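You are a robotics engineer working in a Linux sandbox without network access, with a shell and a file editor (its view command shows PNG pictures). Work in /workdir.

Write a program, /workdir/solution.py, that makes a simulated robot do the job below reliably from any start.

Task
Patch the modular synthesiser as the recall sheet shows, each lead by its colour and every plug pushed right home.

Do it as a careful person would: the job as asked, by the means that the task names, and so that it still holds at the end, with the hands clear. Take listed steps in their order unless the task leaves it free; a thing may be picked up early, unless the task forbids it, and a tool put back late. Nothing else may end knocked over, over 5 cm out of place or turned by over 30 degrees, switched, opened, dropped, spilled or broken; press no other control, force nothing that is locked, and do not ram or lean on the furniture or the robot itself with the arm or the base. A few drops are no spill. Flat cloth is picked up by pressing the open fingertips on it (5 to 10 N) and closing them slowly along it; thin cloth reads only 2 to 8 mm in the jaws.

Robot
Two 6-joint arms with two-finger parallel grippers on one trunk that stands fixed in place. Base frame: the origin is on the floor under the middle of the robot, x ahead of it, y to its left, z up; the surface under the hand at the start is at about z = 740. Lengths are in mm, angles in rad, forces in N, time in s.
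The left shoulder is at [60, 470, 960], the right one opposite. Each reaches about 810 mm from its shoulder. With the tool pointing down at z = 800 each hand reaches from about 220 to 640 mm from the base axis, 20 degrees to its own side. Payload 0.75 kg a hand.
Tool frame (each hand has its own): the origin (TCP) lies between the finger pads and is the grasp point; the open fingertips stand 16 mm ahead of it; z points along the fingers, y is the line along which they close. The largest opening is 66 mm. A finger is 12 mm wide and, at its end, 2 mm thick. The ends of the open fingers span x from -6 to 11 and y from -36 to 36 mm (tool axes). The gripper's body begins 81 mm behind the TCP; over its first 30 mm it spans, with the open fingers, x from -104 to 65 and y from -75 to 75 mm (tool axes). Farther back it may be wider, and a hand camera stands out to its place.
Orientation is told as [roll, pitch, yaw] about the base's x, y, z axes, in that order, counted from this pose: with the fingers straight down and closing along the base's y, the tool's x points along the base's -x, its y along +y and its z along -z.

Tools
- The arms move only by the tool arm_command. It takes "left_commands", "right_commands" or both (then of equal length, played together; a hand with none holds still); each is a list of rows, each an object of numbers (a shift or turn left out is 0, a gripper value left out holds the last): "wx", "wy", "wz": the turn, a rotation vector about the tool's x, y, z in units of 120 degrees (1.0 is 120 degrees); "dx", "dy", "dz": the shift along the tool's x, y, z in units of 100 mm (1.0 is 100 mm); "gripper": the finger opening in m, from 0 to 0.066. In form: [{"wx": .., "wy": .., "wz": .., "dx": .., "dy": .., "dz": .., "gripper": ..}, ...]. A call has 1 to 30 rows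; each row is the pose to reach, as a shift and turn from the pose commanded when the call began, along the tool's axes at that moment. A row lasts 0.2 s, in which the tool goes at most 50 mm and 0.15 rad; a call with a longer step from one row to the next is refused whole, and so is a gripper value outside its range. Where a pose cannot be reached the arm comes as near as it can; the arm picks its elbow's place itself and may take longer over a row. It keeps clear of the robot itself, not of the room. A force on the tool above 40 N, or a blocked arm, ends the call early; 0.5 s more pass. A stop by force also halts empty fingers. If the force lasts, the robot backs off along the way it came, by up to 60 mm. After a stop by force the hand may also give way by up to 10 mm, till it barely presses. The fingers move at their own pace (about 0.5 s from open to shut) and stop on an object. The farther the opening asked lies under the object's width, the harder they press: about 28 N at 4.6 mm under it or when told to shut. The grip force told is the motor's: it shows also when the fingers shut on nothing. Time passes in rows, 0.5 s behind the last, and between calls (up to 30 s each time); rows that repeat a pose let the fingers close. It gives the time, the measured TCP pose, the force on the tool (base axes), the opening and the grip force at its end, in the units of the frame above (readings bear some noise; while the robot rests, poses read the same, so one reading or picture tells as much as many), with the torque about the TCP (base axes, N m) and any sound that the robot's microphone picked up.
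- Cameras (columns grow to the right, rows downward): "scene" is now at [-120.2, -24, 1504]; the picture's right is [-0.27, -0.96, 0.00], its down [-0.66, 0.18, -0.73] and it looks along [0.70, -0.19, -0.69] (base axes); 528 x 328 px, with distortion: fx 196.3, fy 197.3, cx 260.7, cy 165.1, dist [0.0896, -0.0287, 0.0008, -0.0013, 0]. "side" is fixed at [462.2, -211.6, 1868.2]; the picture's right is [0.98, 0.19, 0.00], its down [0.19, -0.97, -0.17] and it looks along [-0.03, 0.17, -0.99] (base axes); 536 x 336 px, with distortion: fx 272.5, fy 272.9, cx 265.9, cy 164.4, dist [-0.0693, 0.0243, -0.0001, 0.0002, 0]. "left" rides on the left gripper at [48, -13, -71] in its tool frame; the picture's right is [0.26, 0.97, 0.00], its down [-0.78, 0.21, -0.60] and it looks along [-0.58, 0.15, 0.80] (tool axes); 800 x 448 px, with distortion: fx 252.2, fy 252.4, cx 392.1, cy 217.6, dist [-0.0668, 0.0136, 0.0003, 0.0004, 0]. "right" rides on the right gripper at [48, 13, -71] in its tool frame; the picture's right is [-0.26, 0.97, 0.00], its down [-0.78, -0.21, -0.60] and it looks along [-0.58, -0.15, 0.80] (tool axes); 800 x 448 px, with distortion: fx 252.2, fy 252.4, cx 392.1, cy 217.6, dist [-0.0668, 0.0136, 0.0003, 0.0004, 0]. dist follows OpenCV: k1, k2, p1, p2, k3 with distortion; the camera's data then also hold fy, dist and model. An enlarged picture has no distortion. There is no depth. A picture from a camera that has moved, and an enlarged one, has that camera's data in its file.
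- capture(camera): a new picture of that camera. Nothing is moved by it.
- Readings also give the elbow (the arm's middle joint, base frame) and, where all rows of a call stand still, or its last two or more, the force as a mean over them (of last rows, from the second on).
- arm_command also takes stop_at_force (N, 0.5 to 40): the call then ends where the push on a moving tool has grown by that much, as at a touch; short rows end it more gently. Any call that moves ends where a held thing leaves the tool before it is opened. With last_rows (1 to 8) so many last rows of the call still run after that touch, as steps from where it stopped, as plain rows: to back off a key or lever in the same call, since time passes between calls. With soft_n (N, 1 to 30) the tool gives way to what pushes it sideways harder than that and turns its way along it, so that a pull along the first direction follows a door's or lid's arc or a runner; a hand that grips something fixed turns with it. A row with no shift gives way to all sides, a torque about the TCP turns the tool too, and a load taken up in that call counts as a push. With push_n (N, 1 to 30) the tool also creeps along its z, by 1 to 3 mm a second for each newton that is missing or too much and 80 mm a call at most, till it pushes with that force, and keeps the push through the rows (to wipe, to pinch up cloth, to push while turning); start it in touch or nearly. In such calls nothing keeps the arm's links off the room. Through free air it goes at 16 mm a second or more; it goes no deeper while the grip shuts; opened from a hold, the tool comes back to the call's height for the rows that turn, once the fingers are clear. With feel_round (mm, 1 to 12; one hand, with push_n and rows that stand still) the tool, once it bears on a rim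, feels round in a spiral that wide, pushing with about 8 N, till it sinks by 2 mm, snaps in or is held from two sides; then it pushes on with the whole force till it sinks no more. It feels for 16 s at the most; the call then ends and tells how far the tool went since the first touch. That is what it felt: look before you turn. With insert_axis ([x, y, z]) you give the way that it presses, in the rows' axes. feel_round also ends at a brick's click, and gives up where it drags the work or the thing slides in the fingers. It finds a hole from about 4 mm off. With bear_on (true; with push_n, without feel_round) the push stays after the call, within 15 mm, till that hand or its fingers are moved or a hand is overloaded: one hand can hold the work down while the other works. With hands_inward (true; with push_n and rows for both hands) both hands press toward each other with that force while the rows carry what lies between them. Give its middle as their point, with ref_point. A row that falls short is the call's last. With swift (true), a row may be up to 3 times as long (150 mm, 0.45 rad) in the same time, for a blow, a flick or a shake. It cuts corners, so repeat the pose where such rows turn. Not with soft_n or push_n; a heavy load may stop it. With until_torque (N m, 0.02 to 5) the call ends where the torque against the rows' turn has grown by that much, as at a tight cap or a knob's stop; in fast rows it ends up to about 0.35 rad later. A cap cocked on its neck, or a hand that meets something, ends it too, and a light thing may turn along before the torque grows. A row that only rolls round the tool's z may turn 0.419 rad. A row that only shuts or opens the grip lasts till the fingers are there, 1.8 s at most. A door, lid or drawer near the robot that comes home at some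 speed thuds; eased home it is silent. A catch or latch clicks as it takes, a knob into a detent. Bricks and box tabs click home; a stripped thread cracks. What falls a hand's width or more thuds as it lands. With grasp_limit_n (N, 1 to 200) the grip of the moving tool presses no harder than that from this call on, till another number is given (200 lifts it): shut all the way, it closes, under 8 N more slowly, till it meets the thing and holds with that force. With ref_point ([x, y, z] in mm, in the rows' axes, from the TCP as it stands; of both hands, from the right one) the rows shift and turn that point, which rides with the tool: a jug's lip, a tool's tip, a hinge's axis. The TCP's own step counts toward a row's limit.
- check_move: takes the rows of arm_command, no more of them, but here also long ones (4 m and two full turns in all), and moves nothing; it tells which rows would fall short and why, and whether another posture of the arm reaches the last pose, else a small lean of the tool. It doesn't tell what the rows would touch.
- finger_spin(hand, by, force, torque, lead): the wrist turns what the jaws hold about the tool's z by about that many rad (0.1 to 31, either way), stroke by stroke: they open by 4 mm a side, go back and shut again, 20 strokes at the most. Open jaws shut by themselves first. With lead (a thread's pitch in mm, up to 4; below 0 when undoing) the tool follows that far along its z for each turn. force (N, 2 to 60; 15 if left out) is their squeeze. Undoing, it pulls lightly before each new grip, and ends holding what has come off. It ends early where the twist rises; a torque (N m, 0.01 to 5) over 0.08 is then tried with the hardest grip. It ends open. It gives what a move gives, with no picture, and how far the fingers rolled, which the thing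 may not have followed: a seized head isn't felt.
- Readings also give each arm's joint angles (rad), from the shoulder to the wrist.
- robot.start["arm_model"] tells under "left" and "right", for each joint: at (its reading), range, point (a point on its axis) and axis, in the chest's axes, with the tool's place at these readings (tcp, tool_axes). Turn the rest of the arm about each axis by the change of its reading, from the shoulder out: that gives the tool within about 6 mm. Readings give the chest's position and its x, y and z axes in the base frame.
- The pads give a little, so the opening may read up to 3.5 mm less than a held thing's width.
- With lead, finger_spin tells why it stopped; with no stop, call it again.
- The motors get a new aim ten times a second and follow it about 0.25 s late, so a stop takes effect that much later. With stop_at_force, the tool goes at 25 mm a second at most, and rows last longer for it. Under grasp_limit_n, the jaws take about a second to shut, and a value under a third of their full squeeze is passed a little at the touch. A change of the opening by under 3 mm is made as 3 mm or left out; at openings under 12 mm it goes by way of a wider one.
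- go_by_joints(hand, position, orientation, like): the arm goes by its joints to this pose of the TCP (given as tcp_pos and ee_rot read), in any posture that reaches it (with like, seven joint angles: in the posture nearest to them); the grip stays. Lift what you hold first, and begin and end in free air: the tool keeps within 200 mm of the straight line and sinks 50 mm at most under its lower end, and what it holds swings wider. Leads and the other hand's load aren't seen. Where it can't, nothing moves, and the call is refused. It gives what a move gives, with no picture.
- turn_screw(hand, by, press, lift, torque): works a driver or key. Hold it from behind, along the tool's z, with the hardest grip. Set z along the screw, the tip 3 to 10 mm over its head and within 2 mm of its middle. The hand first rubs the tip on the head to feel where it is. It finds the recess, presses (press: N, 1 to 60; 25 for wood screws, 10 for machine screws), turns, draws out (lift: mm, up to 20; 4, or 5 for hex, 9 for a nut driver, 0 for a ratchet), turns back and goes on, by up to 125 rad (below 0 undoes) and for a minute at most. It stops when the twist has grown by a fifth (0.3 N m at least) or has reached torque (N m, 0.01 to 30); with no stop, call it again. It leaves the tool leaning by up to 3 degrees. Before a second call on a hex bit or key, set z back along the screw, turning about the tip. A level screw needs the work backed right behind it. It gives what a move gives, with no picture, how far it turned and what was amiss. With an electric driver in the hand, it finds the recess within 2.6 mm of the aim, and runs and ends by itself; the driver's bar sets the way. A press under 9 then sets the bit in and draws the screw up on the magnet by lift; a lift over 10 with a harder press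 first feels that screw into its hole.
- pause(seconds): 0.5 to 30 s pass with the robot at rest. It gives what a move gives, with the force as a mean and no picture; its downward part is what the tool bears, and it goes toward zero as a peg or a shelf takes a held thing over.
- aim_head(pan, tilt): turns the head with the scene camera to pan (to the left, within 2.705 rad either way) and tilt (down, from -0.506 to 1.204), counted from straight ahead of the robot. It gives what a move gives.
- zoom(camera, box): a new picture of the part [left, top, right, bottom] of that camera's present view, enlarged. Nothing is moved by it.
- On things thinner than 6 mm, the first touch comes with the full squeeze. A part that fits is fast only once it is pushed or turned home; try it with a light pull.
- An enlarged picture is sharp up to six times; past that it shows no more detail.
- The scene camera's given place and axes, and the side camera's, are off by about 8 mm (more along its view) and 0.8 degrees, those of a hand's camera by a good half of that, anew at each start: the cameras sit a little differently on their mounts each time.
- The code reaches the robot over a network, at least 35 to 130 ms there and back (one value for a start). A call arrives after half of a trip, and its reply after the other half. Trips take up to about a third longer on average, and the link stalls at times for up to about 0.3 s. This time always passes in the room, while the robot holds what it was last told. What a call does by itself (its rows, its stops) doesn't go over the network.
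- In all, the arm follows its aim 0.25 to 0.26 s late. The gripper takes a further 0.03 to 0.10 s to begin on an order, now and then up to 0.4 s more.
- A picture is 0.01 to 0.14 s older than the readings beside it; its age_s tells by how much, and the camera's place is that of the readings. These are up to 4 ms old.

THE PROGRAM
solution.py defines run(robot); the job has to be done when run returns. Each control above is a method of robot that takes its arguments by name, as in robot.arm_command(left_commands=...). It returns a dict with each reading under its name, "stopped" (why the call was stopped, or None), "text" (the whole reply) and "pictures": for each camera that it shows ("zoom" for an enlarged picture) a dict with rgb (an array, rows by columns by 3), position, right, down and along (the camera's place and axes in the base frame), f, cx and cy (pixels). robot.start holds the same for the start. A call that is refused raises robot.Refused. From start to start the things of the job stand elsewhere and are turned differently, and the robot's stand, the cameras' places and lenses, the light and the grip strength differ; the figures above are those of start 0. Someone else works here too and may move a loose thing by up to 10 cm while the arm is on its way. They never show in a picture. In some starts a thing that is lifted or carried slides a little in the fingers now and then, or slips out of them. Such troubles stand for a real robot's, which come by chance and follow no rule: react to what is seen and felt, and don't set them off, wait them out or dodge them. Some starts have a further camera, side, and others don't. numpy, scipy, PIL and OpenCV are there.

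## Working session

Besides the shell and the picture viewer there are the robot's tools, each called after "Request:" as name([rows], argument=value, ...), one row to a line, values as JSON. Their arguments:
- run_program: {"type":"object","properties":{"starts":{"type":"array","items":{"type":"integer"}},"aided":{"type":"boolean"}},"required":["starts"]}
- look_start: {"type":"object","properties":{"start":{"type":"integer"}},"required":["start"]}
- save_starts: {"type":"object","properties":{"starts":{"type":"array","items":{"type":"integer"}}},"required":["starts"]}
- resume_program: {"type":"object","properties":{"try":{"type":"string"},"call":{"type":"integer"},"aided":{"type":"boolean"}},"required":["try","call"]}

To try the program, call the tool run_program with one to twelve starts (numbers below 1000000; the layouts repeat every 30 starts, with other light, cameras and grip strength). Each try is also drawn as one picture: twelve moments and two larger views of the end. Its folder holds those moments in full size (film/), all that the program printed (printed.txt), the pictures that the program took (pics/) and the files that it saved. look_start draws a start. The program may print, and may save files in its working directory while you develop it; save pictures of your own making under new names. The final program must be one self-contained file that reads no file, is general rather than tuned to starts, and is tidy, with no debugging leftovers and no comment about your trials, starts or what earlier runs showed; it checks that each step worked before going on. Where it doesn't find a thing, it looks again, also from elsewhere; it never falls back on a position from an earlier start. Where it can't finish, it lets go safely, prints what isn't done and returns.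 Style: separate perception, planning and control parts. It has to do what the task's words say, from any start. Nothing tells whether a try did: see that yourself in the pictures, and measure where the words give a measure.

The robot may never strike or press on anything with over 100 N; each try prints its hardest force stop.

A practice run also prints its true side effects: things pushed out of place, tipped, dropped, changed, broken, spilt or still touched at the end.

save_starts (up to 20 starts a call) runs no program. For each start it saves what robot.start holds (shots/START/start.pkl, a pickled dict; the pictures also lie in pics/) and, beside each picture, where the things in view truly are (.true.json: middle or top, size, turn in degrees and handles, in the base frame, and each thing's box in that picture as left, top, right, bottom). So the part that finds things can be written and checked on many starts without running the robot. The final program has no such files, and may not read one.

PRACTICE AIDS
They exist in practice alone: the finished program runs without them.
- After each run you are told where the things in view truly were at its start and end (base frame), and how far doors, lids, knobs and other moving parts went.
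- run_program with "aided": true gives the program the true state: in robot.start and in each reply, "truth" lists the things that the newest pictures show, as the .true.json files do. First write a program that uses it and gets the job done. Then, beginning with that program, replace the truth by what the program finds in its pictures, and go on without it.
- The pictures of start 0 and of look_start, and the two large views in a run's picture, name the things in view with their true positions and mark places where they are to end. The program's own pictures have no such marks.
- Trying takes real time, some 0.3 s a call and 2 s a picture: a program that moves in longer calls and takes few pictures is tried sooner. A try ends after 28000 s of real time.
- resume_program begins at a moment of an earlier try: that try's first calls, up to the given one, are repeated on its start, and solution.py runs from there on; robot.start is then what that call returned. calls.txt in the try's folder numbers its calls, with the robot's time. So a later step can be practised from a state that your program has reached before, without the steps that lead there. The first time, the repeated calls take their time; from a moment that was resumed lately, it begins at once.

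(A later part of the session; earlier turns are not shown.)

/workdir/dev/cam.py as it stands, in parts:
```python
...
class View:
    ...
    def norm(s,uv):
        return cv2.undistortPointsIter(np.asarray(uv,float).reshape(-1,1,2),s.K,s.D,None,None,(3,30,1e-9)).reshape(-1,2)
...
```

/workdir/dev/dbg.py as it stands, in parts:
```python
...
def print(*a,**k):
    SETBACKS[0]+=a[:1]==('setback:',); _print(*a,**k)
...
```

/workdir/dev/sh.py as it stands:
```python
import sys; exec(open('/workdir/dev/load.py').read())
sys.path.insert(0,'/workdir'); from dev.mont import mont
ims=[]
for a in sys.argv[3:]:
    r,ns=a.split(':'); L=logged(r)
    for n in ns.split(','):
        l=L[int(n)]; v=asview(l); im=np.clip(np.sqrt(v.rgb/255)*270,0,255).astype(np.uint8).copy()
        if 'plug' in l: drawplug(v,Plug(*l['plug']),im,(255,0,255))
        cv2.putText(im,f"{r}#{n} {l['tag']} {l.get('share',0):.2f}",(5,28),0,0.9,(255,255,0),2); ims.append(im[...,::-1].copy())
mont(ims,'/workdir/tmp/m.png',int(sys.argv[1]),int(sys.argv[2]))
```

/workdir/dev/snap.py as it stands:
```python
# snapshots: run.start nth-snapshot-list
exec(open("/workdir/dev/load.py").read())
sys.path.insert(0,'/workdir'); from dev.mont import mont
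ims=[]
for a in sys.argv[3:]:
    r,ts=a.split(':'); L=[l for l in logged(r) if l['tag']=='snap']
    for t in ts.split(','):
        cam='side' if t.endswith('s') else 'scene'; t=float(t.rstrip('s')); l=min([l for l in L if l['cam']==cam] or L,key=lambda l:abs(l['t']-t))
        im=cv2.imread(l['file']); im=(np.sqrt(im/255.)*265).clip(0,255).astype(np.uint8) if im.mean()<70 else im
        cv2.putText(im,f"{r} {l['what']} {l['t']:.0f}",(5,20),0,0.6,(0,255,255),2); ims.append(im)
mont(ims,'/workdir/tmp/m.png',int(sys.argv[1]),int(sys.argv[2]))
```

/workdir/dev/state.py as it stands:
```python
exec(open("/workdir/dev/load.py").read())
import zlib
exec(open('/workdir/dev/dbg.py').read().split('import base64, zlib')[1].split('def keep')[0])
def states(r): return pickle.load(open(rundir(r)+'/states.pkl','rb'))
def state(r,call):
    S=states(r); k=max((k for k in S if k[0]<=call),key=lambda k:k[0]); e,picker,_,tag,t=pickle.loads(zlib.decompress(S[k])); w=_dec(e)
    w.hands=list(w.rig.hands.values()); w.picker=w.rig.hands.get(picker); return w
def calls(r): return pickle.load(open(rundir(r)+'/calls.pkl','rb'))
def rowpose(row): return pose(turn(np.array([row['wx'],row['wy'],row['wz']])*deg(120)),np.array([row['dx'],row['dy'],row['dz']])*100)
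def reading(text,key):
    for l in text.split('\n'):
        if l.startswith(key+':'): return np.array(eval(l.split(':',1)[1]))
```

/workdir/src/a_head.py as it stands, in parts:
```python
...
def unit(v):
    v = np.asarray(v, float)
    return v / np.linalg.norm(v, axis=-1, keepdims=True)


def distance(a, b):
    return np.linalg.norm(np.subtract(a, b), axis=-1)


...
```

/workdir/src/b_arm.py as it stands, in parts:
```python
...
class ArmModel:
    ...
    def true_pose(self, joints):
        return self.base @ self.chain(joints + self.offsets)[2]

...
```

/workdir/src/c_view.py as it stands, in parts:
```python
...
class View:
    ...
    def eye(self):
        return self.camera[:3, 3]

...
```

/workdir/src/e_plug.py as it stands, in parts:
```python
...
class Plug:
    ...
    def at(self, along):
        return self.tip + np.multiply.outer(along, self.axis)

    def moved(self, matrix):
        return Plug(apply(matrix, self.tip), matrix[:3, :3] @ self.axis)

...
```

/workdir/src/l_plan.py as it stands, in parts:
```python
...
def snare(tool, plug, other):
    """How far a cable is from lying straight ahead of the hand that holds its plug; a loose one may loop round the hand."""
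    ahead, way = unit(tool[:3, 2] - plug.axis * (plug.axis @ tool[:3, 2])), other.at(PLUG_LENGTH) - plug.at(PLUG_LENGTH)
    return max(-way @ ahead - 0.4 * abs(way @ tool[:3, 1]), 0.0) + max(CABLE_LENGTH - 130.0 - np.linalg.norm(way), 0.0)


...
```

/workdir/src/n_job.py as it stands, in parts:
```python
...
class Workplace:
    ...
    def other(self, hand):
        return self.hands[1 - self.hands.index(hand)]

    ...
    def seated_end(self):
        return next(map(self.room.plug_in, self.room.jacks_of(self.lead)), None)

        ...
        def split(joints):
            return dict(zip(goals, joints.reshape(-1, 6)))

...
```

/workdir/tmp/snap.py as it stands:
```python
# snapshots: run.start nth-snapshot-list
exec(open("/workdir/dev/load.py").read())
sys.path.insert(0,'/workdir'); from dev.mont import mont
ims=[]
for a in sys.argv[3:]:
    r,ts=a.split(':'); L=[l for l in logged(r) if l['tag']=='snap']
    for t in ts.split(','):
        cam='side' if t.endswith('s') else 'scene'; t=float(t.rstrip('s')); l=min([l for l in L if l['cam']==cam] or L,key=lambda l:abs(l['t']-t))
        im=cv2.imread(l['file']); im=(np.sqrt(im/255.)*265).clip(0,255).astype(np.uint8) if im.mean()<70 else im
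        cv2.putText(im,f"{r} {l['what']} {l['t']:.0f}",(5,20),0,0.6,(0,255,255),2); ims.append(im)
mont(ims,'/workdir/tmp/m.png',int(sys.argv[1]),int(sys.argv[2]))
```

```bash
cd /workdir && grep -v '^\s*$' runs/049_start47/printed.txt | grep -n -B45 -A12 -m1 "was blocked" | cut -c1-150 | sed 's/  */ /g'; python3 - <<'E'
import pickle
L=pickle.load(open('runs/049_start47/log.pkl','rb'))
for i,l in enumerate(L):
    if l['tag']=='snap' and l['cam']=='scene': print(i,l['what'],round(l['t']),end=' | ')
E
```

```text
130- >insert green left 4 t=315 c=183
131- chose at 0.12
132- azimuth 8 [ 1.2 0.8 1.4 -1.1 1. 2. ]
133- chose at 0.96
134- grip#62 left 0.3 0.97
135- holds at 52.5 slant 51.2 [0.3 4.5] 12.2
136- grip#63 right 0.3 0.88
137- holds at 13.2 slant -75.0 [ 0. 10.5] 4.8
138- jack 0.69 [-0.5 0.5 0.4]
139- grip#66 left 0.3 0.93
140- holds at 52.5 slant 51.1 [0.3 4.4] 12.2
141- probe [-0.3 0.7 -0.7] [ 0.8 -0.7 0.8]
142- probe [-1.1 -0.4 -5.5] [-2. 4. 1.2]
143- push 8 12.5 [-2.6 4.7 4.8] False
144- push 14 10.8 [-3.3 4.5 12.5] False
145- push 19 4.0 [-1.7 2.9 15.7] False
146- push 24 -0.0 [-2.5 3.2 21.5] True
147- plan green [('left', 10)]
148- >hand_over green right t=348 c=203
149- chose at 0.76
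150- handover [ 379.7 -49. 1008.4] [-0.8 -0.3 0.5]
151- grip#67 right 0.3 0.85
152- holds at 13.2 slant -74.8 [ 0.1 10.3] 4.8
153- fit#68 0.87 [-2.1 3.2 -1.1] 1.0
154- fit#69 0.91 [ 1.7 -1.7 0.3] 1.5
155- fit#70 0.90 [ 0.4 0.3 -0.3] 0.4
156- grip#71 left 1.5 0.76
157- holds at 50.3 slant 49.0 [0.1 4.3] 12.9
158- grip#72 left 0.3 0.80
159- holds at 50.0 slant 49.4 [0.2 4.7] 12.9
160- plan green [('left', 10)]
161- >insert green left 10 t=376 c=219
162- chose at 0.10
163- azimuth -28 [ 1.3 0.8 1.4 -1.2 0.6 1.7]
164- grip#73 left 0.3 0.90
165- holds at 49.8 slant 49.4 [0.1 5.1] 12.9
166- jack 0.62 [-0.9 0.8 1.8]
167- grip#76 left 0.3 0.80
168- holds at 49.7 slant 49.4 [0.1 5.2] 12.9
169- probe [-0. -0.4 -2. ] [-1.2 1. 0.9]
170- probe [ 0.3 -0.8 -3. ] [-2.2 4.3 7.2]
171- probe [-0.1 -0.1 -9.7] [-0.1 3.5 1. ]
172- push 8 11.6 [-1.9 5.5 5.4] False
173- push 14 10.0 [-2.7 5. 11.5] False
174- push 19 -1.1 [-0.7 2.2 14.6] True
175: STOPPED stopped in row 19 (left hand): the arm was blocked; the commanded pose is now the measured
176-setback: a free move was cut short (stopped in row 19 (left hand): the arm was blocked; the commanded pose is now the measured one)
177->take_stock green right False t=414 c=245
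178- lying right {'white': [[416, -351, 748], [416, -306, 748]], 'purple': [[439, -475, 748], [444, -430, 748]]} {'white': 0.0, 'purple': 0.0}
179->patch_lead white t=420 c=249
180- plan white [('left', 1), ('left', 6)]
181- >pick white right t=420 c=249
182- chose at 0.00
183- fit#81 0.89 [0. 0.9 3.2] 3.7
184- fit#82 0.90 [ 0.2 0. -2. ] 0.5
185- fit#83 1.00 [ 0.1 -0.1 -0.6] 1.2
186- down [1.6 0.2 0.3] [0.9 0.7 0.8]
187- grip#84 right 1.5 0.92
47 yellow 262 | 78 green 414 | 114 setback 563 | 123 setback 575 | 132 setback 587 | 141 setback 601 | 148 white 648 | 163 setback 698 | 167 setback 716 | 170 red 738 | 202 setback 882 | 209 setback 931 | 216 setback 941 | 223 red 1016 | 246 setback 1087 | 257 setback 1102 | 268 setback 1115 | 279 setback 1145 | 283 end 1145 | 
```

```bash
cd /workdir && python3 dev/snap.py 3 520 49.47:262,414,563,716,882,1087 && cp tmp/m.png tmp/m1.png && python3 dev/sh.py 3 520 49.47:75,76,110,111,112,244 && python3 -c "
import cv2,numpy as np
a=cv2.imread('tmp/m1.png');b=cv2.imread('tmp/m.png');w=min(a.shape[1],b.shape[1]);cv2.imwrite('tmp/m.png',np.vstack([a[:,:w],b[:,:w]]))"; python3 - <<'E'
exec(open("/workdir/dev/state.py").read())
for n,name,k,text,b in calls('49.47'):
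    if 234<=n<=244 and name=='arm_command': print(n,{a:(len(v) if isinstance(v,list) else v) for a,v in k.items()},[reading(text,'left_'+x) for x in ('tcp_pos','ee_rot','contact_force','moment')])
E
```

```text
234 {'left_commands': 10, 'push_n': 19, 'insert_axis': 3, 'soft_n': 2} [array([334. , -73.2, 826.1]), array([ 0.04, -0.9 , -0.55]), array([-1.1,  0.9, 14.4]), array([ 0.1 , -0.11,  0.  ])]
235 {'left_commands': 12, 'push_n': 1, 'insert_axis': 3, 'soft_n': 2} [array([333.3, -72.8, 826. ]), array([ 0.05, -0.88, -0.55]), array([ 3.3, -3.4,  1.9]), array([-0.27, -0.12, -0.06])]
236 {'left_commands': 1} [array([332.9, -71. , 823.4]), array([ 0.05, -0.87, -0.55]), array([ 0.1, -0.4,  1.1]), array([-0.02,  0.04, -0.01])]
237 {'left_commands': 6} [array([300.3, -52.1, 847.6]), array([ 0.07, -0.86, -0.56]), array([ 1.9, -3.3, -2.2]), array([ 0.  , -0.03, -0.08])]
238 {'left_commands': 8} [array([302. , -55.2, 954.1]), array([ 0.05, -0.88, -0.55]), array([ 0.1, -0.3, -1.9]), array([-0.03, -0.01, -0.03])]
239 {'left_commands': 23, 'right_commands': 23} [array([396.9, 279.6, 980.8]), array([ 0.15, -0.24, -0.36]), array([-2.2,  0.5, -0.6]), array([0.01, 0.06, 0.02])]
240 {'left_commands': 8} [array([ 329. ,  428.6, 1061.3]), array([ 0.02, -0.21, -0.18]), array([ 2.1, -0.7, -0.5]), array([ 0.01, -0.02,  0.03])]
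241 {'right_commands': 4} [array([ 328.9,  428.6, 1061.1]), array([ 0.02, -0.21, -0.18]), array([ 1.3, -0.1,  0.5]), array([ 0.02, -0.06,  0.01])]
```

View /workdir/tmp/m.png

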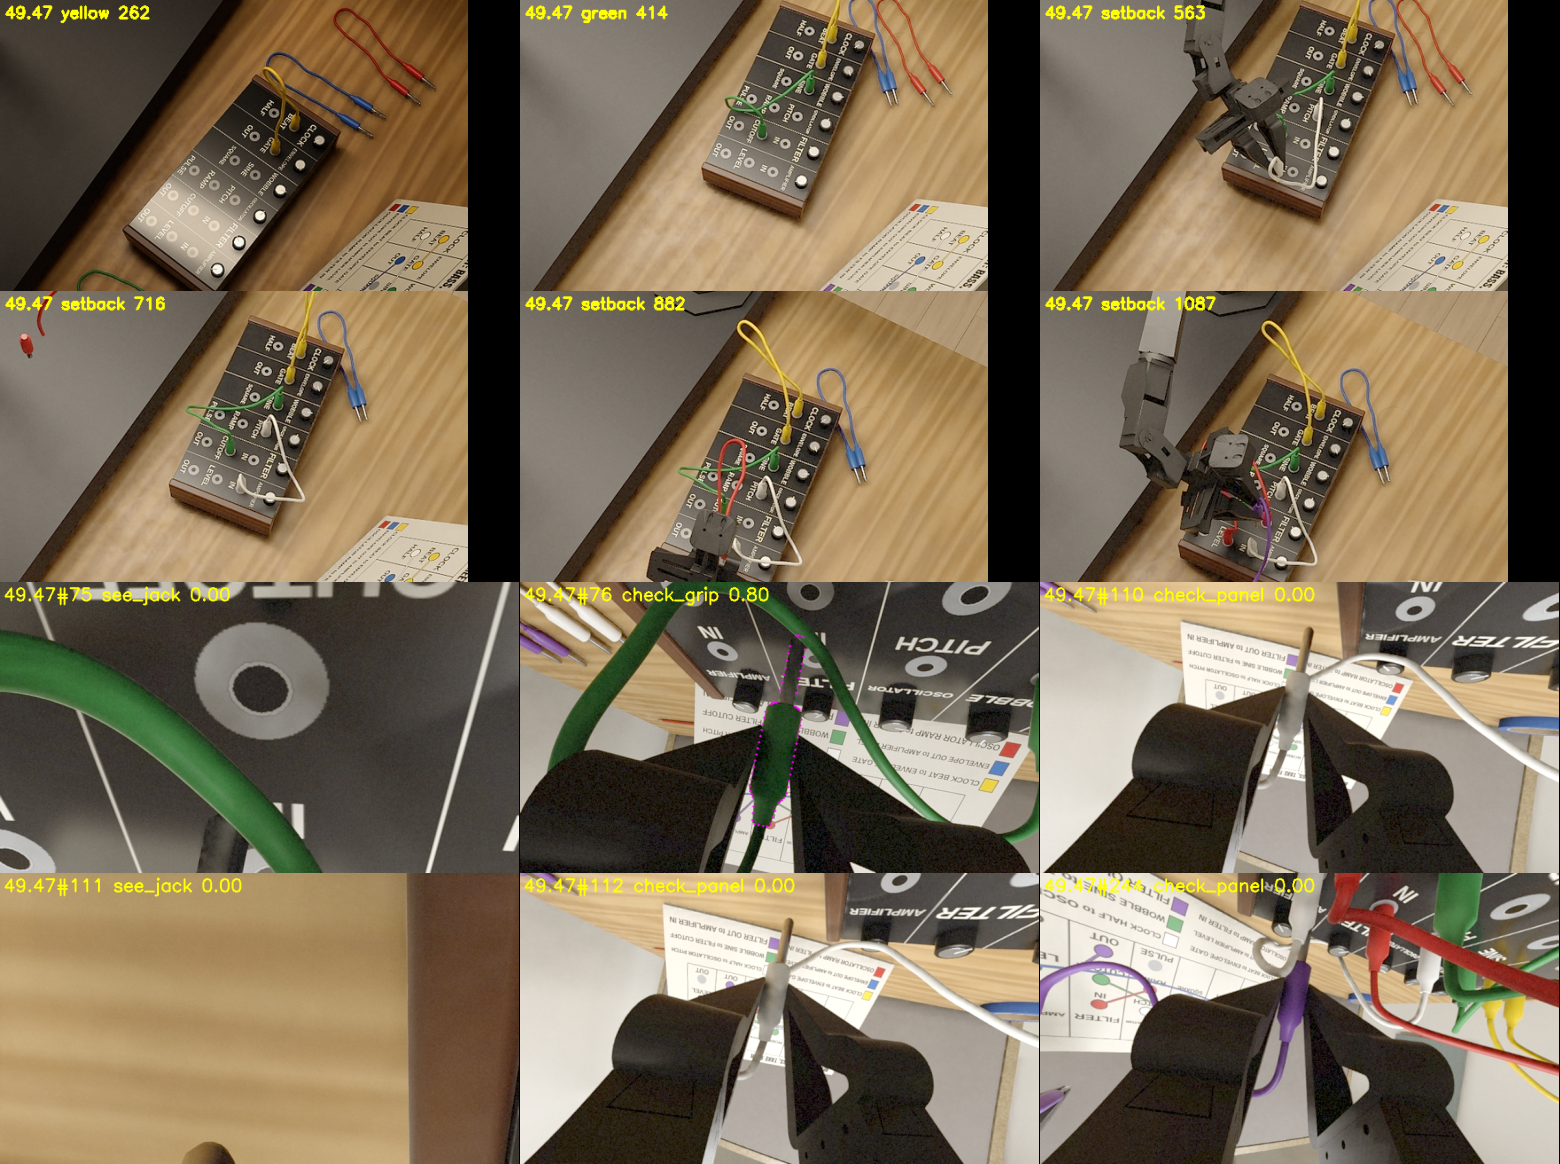

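```bash
cd /workdir && python3 dev/sh.py 3 520 49.47:67,68,69,70,72,74; cat > tmp/a.py <<'E'
exec(open("/workdir/dev/state.py").read())
w=state('49.47',219); C=calls('49.47'); L,R=w.hands; S=w.seated_end(); print('seated end',S.at(74))
for n,name,k,text,b in C:
    if 207<n<=224 and name=='arm_command' and 'left_commands' in k:
        print(n,{a:(len(v) if isinstance(v,list) else v) for a,v in k.items()})
        m=len(k['left_commands'])
        for i in list(range(0,m-1,3))+[m-1]:
            T=L.model.true_pose(b['left'][0])@rowpose(k['left_commands'][i]); pr=L.held.moved(T)
            ah=unit(T[:3,2]-pr.axis*(pr.axis@T[:3,2])); F=np.c_[ah,np.cross(pr.axis,ah),pr.axis]
            if n>219 or i==m-1: print(i,pr.at(74).round(),pr.axis,'fingers',T[:3,2],'other',((S.at(74)-pr.at(74))@F).round(),S.axis@F,round(distance(S.at(74),pr.at(74))),'snare',round(snare(T,pr,S)))
E
python3 tmp/a.py
```

```text
seated end [396.78  33.2  844.6 ]
209 {'left_commands': 6}
5 [ 328.  -41. 1031.] [-0.84 -0.25  0.47] fingers [ 0.83 -0.53 -0.17] other [ -76. -110. -165.] [0.18 0.86 0.47] 212 snare 35
211 {'left_commands': 6}
5 [ 360.  -62. 1027.] [-0.83 -0.28  0.47] fingers [ 0.85 -0.5  -0.18] other [-101. -113. -144.] [0.16 0.86 0.47] 209 snare 62
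212 {'left_commands': 4}
3 [ 360.  -56. 1040.] [-0.84 -0.27  0.47] fingers [ 0.85 -0.51 -0.17] other [-100. -124. -148.] [0.18 0.86 0.47] 218 snare 51
214 {'left_commands': 2}
1 [ 360.  -56. 1040.] [-0.84 -0.27  0.47] fingers [ 0.85 -0.51 -0.17] other [-101. -124. -148.] [0.18 0.86 0.47] 218 snare 51
220 {'left_commands': 12}
0 [ 360.  -57. 1033.] [-0.81 -0.27  0.51] fingers [ 0.84 -0.5  -0.19] other [ -99. -111. -151.] [0.18 0.84 0.51] 212 snare 59
3 [ 364.  -61. 1016.] [-0.61 -0.26  0.75] fingers [ 0.84 -0.42 -0.33] other [ -89.  -35. -173.] [0.21 0.62 0.75] 198 snare 93
6 [358. -66. 999.] [-0.31 -0.15  0.94] fingers [ 0.78 -0.38 -0.49] other [ -56.   50. -172.] [0.15 0.31 0.94] 187 snare 63
9 [342. -77. 983.] [-0.03  0.01  1.  ] fingers [ 0.68 -0.38 -0.63] other [ -12.  122. -140.] [0.03 0.01 1.  ] 185 snare 30
11 [340. -79. 981.] [0.01 0.03 1.  ] fingers [ 0.66 -0.38 -0.64] other [  -5.  130. -133.] [ 0.01 -0.03  1.  ] 186 snare 29
223 {'left_commands': 7}
0 [341. -78. 973.] [-0.    0.03  1.  ] fingers [ 0.67 -0.37 -0.64] other [  -5.  127. -126.] [ 0.01 -0.02  1.  ] 179 snare 36
3 [339. -79. 918.] [-0.    0.02  1.  ] fingers [ 0.67 -0.37 -0.64] other [ -3. 128. -71.] [ 0.01 -0.02  1.  ] 146 snare 69
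6 [337. -80. 897.] [-0.    0.02  1.  ] fingers [ 0.67 -0.38 -0.64] other [ -2. 128. -50.] [ 0.01 -0.02  1.  ] 138 snare 77
```

View /workdir/tmp/m.png

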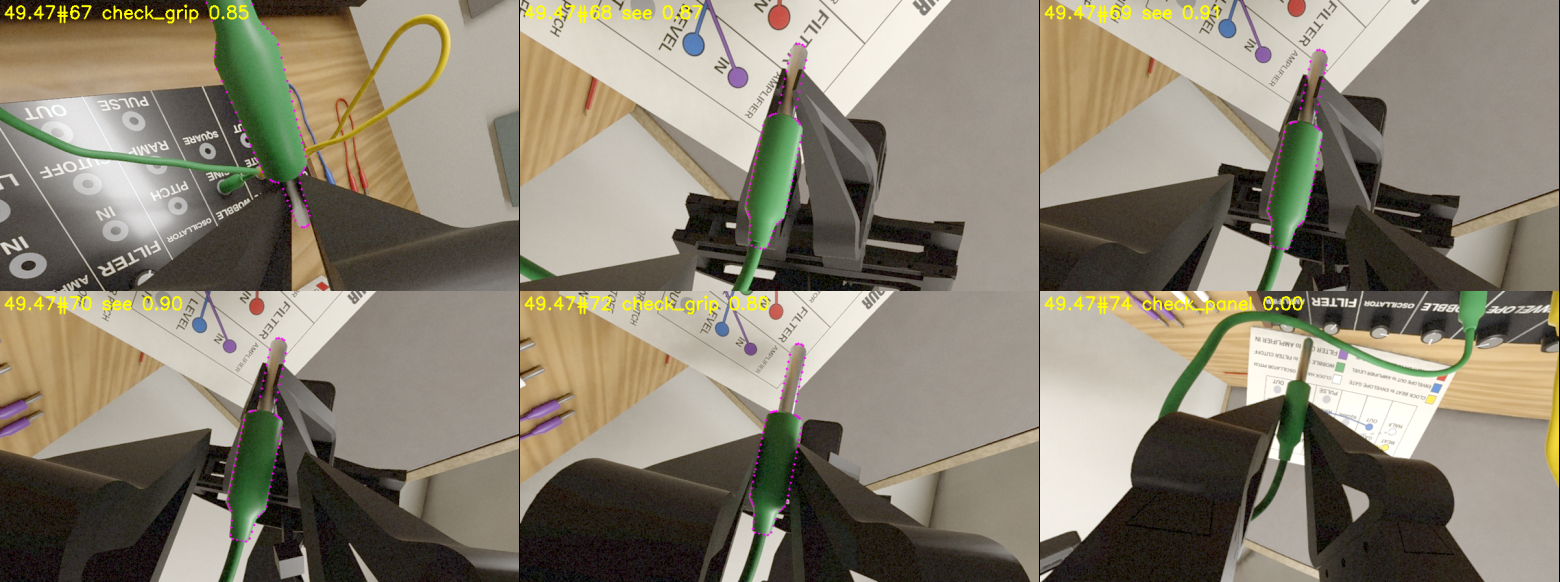

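```bash
cd /workdir && cat > dev/winding.py <<'E'
# how the lead's other end goes round the inserting hand: winding.py run
exec(open("/workdir/dev/state.py").read())
import re
rows=[]
for d in sorted(glob.glob(f'/workdir/runs/{sys.argv[1]}_start*')):
    r=f"{int(d.split('/')[-1][:3])}.{d.split('start')[1]}"; C=calls(r); LG=pickle.load(open(d+'/log.pkl','rb'))
    for m in re.finditer(r'>insert (\w+) (\w+) (\d+) t=(\d+) c=(\d+)',open(d+'/printed.txt').read()):
        side,c=m[2],int(m[5]); w=state(r,c); h=w.rig.hands[side]; o=w.other(h); S=w.seated_end(); tr=[]
        if h.held is None: continue
        for n,name,k,text,b in C:
            if n<=c or name!='arm_command': continue
            if 'push_n' in k or len(tr) and tr[-1][-1]<830: break
            if side+'_commands' not in k: continue
            for i in range(len(k[side+'_commands'])):
                T=h.model.true_pose(b[side][0])@rowpose(k[side+'_commands'][i]); p=h.held.moved(T)
                q=S or o.held.moved(o.model.true_pose(b[o.side][0])@(rowpose(k[o.side+'_commands'][i]) if o.side+'_commands' in k else np.eye(4)))
                ah=unit(T[:3,2]-p.axis*(p.axis@T[:3,2])); F=np.c_[ah,np.cross(p.axis,ah),p.axis]
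                tr.append(np.r_[(q.at(74)-p.at(74))@F,p.tip[2]])
        tr=np.array(tr); az=np.degrees(np.unwrap(np.arctan2(tr[:,1],tr[:,0]))); behind=(-tr[:,0]-0.4*np.abs(tr[:,1])).max()
        n=min((i for i,l in enumerate(LG) if l['tag']=='check_panel' and l['t']>=int(m[4])-1),default=-1)
        rows.append((r,m[1],side[0],int(m[3]),'seated' if S else 'both',az[0],az[-1],behind,np.linalg.norm(tr[:,:3],axis=1).min(),n,tr[0,:3],tr[-1,:3]))
pickle.dump(rows,open('/workdir/tmp/wind.pkl','wb'))
for kind in ('seated','both'):
    R=[x for x in rows if x[4]==kind]; print(kind,len(R),'behind pct',np.percentile([x[7] for x in R],[50,75,90]),'dist',np.percentile([x[8] for x in R],[10,50,90]))
    for x in sorted(R,key=lambda x:-x[7])[:14 if kind=='seated' else 5]: print('  ',*x[:4],f'az {x[5]:.0f}->{x[6]:.0f} behind {x[7]:.0f} d {x[8]:.0f} #{x[9]}',x[10].round(),x[11].round())
E
python3 dev/winding.py 049
```

```text
seated 88 behind pct [-35.71  23.72  32.77] dist [ 75.31 120.02 213.45]
   49.59 red r 9 az -158->-330 behind 131 d 85 #143 [-124.  -49. -168.] [ 61.  35. -48.]
   49.54 white l 6 az -90->-241 behind 89 d 186 #131 [   1. -224.  -23.] [-85. 157. -52.]
   49.47 green l 10 az -132->-269 behind 78 d 138 #74 [ -99. -111. -151.] [ -2. 128. -50.]
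   49.48 white l 6 az -58->-238 behind 63 d 159 #104 [  87. -142.  -28.] [-93. 149. -48.]
   49.47 red r 9 az 51->151 behind 52 d 93 #200 [ 105.  131. -138.] [-66.  37. -53.]
   49.59 white r 6 az 54->120 behind 41 d 180 #112 [140. 191. -80.] [-86. 150. -51.]
   49.57 green l 4 az -59->-125 behind 36 d 130 #48 [ 104. -169.    3.] [-68. -98. -52.]
   49.57 white l 6 az 121->110 behind 33 d 181 #86 [ -97.  159. -130.] [-61. 166. -39.]
   49.48 red r 9 az 85->388 behind 33 d 79 #136 [ 19. 215. -83.] [ 60.  32. -42.]
   49.49 green l 4 az -78->-119 behind 33 d 140 #43 [  42. -204.  -83.] [ -64. -113.  -54.]
   49.47 white l 6 az -52->-243 behind 31 d 187 #108 [ 115. -147. -141.] [-83. 160. -48.]
   49.57 white l 6 az -53->-241 behind 31 d 181 #79 [ 131. -174. -105.] [-85. 153. -47.]
   49.50 white l 6 az 89->119 behind 30 d 180 #119 [  4. 204. -82.] [-85. 152. -46.]
   49.57 white l 6 az 109->119 behind 30 d 181 #93 [ -63.  182. -131.] [-85. 153. -47.]
both 78 behind pct [-16.7   -5.95   2.78] dist [170.73 194.91 214.41]
   49.53 red r 7 az -170->72 behind 97 d 223 #140 [-104.  -18.  312.] [ 54. 167. 215.]
   49.59 white l 1 az -41->-114 behind 20 d 205 #108 [ 155. -134.  273.] [ -90. -199.   62.]
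   49.48 yellow r 0 az 65->348 behind 13 d 202 #32 [  8.  16. 357.] [178. -37. 180.]
   49.48 blue r 3 az -152->33 behind 6 d 190 #193 [ -7.  -4. 348.] [142.  94. 172.]
   49.51 green l 10 az 18->101 behind 5 d 201 #33 [ 12.   4. 340.] [-34. 180. 171.]
```

```bash
cd /workdir && python3 dev/sh.py 4 390 49.59:143,112 49.54:131 49.48:104,136 49.57:79,48 49.49:43; python3 - <<'E'
import pickle
R=pickle.load(open('/workdir/tmp/wind.pkl','rb'))
for x in R:
    if x[4]=='seated': print(x[0][3:],x[1][:2],x[2],x[3],f'{x[5]:.0f}>{x[6]:.0f}',end=' | ')
E
```

```text
47 ye r 2 -42>51 | 47 gr l 10 -132>-269 | 47 wh l 6 -52>-243 | 47 wh l 6 118>118 | 47 wh l 6 119>118 | 47 wh l 6 115>95 | 47 wh l 6 102>109 | 47 re r 9 51>151 | 47 re r 9 18>48 | 47 re r 9 34>44 | 47 re r 9 50>41 | 48 ye r 2 97>65 | 48 gr l 10 -44>99 | 48 wh l 6 -58>-238 | 48 re r 9 85>388 | 48 re r 9 112>28 | 48 re r 9 -23>5 | 48 bl r 13 43>100 | 48 pu r 12 54>38 | 49 gr l 4 -78>-119 | 49 ye r 2 -46>64 | 49 wh l 6 -46>120 | 49 re r 9 58>36 | 49 pu r 12 40>38 | 49 bl r 13 -23>-0 | 50 gr r 10 -11>78 | 50 ye l 0 -112>9 | 50 wh l 6 89>119 | 50 re r 9 59>41 | 50 bl r 13 -51>98 | 50 pu r 12 24>39 | 51 gr l 4 -43>-85 | 51 ye r 2 34>96 | 51 wh r 6 0>-5 | 51 re r 9 29>42 | 51 bl r 13 -2>-14 | 51 pu r 12 108>48 | 52 gr r 10 48>95 | 52 ye r 2 66>69 | 52 wh r 6 35>115 | 52 re r 9 61>34 | 52 bl r 13 72>-3 | 52 pu r 12 12>51 | 53 ye r 2 -25>68 | 53 gr r 10 47>-42 | 53 wh r 6 39>120 | 53 re r 9 -17>35 | 53 bl r 13 -23>-19 | 53 pu r 12 -51>41 | 54 gr r 10 -12>69 | 54 ye l 0 -68>-16 | 54 wh l 6 -90>-241 | 54 re r 9 64>30 | 54 bl r 13 -11>102 | 54 pu r 12 24>46 | 55 gr r 10 4>-33 | 55 wh r 6 58>115 | 55 re r 9 35>39 | 55 re r 9 44>39 | 55 re r 9 46>38 | 55 re r 9 44>124 | 55 re r 9 127>36 | 55 re r 9 41>60 | 55 re r 9 68>60 | 55 pu r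 12 -53>55 | 55 bl r 13 -22>8 | 56 gr r 10 7>-40 | 56 ye r 2 74>97 | 56 wh r 6 86>117 | 56 wh r 6 120>117 | 56 wh r 6 119>117 | 56 wh r 6 115>93 | 56 re r 9 70>35 | 56 bl r 13 -23>-12 | 57 gr l 4 -59>-125 | 57 wh l 6 -53>-241 | 57 wh l 6 121>110 | 57 wh l 6 109>119 | 57 re r 9 77>32 | 57 pu r 12 82>38 | 57 bl r 13 39>-2 | 57 ye l 0 -93>15 | 59 gr r 10 -11>-35 | 59 ye r 2 75>73 | 59 wh r 6 54>120 | 59 re r 9 -158>-330 | 59 bl r 13 91>-5 | 59 pu r 12 54>49 | 
```

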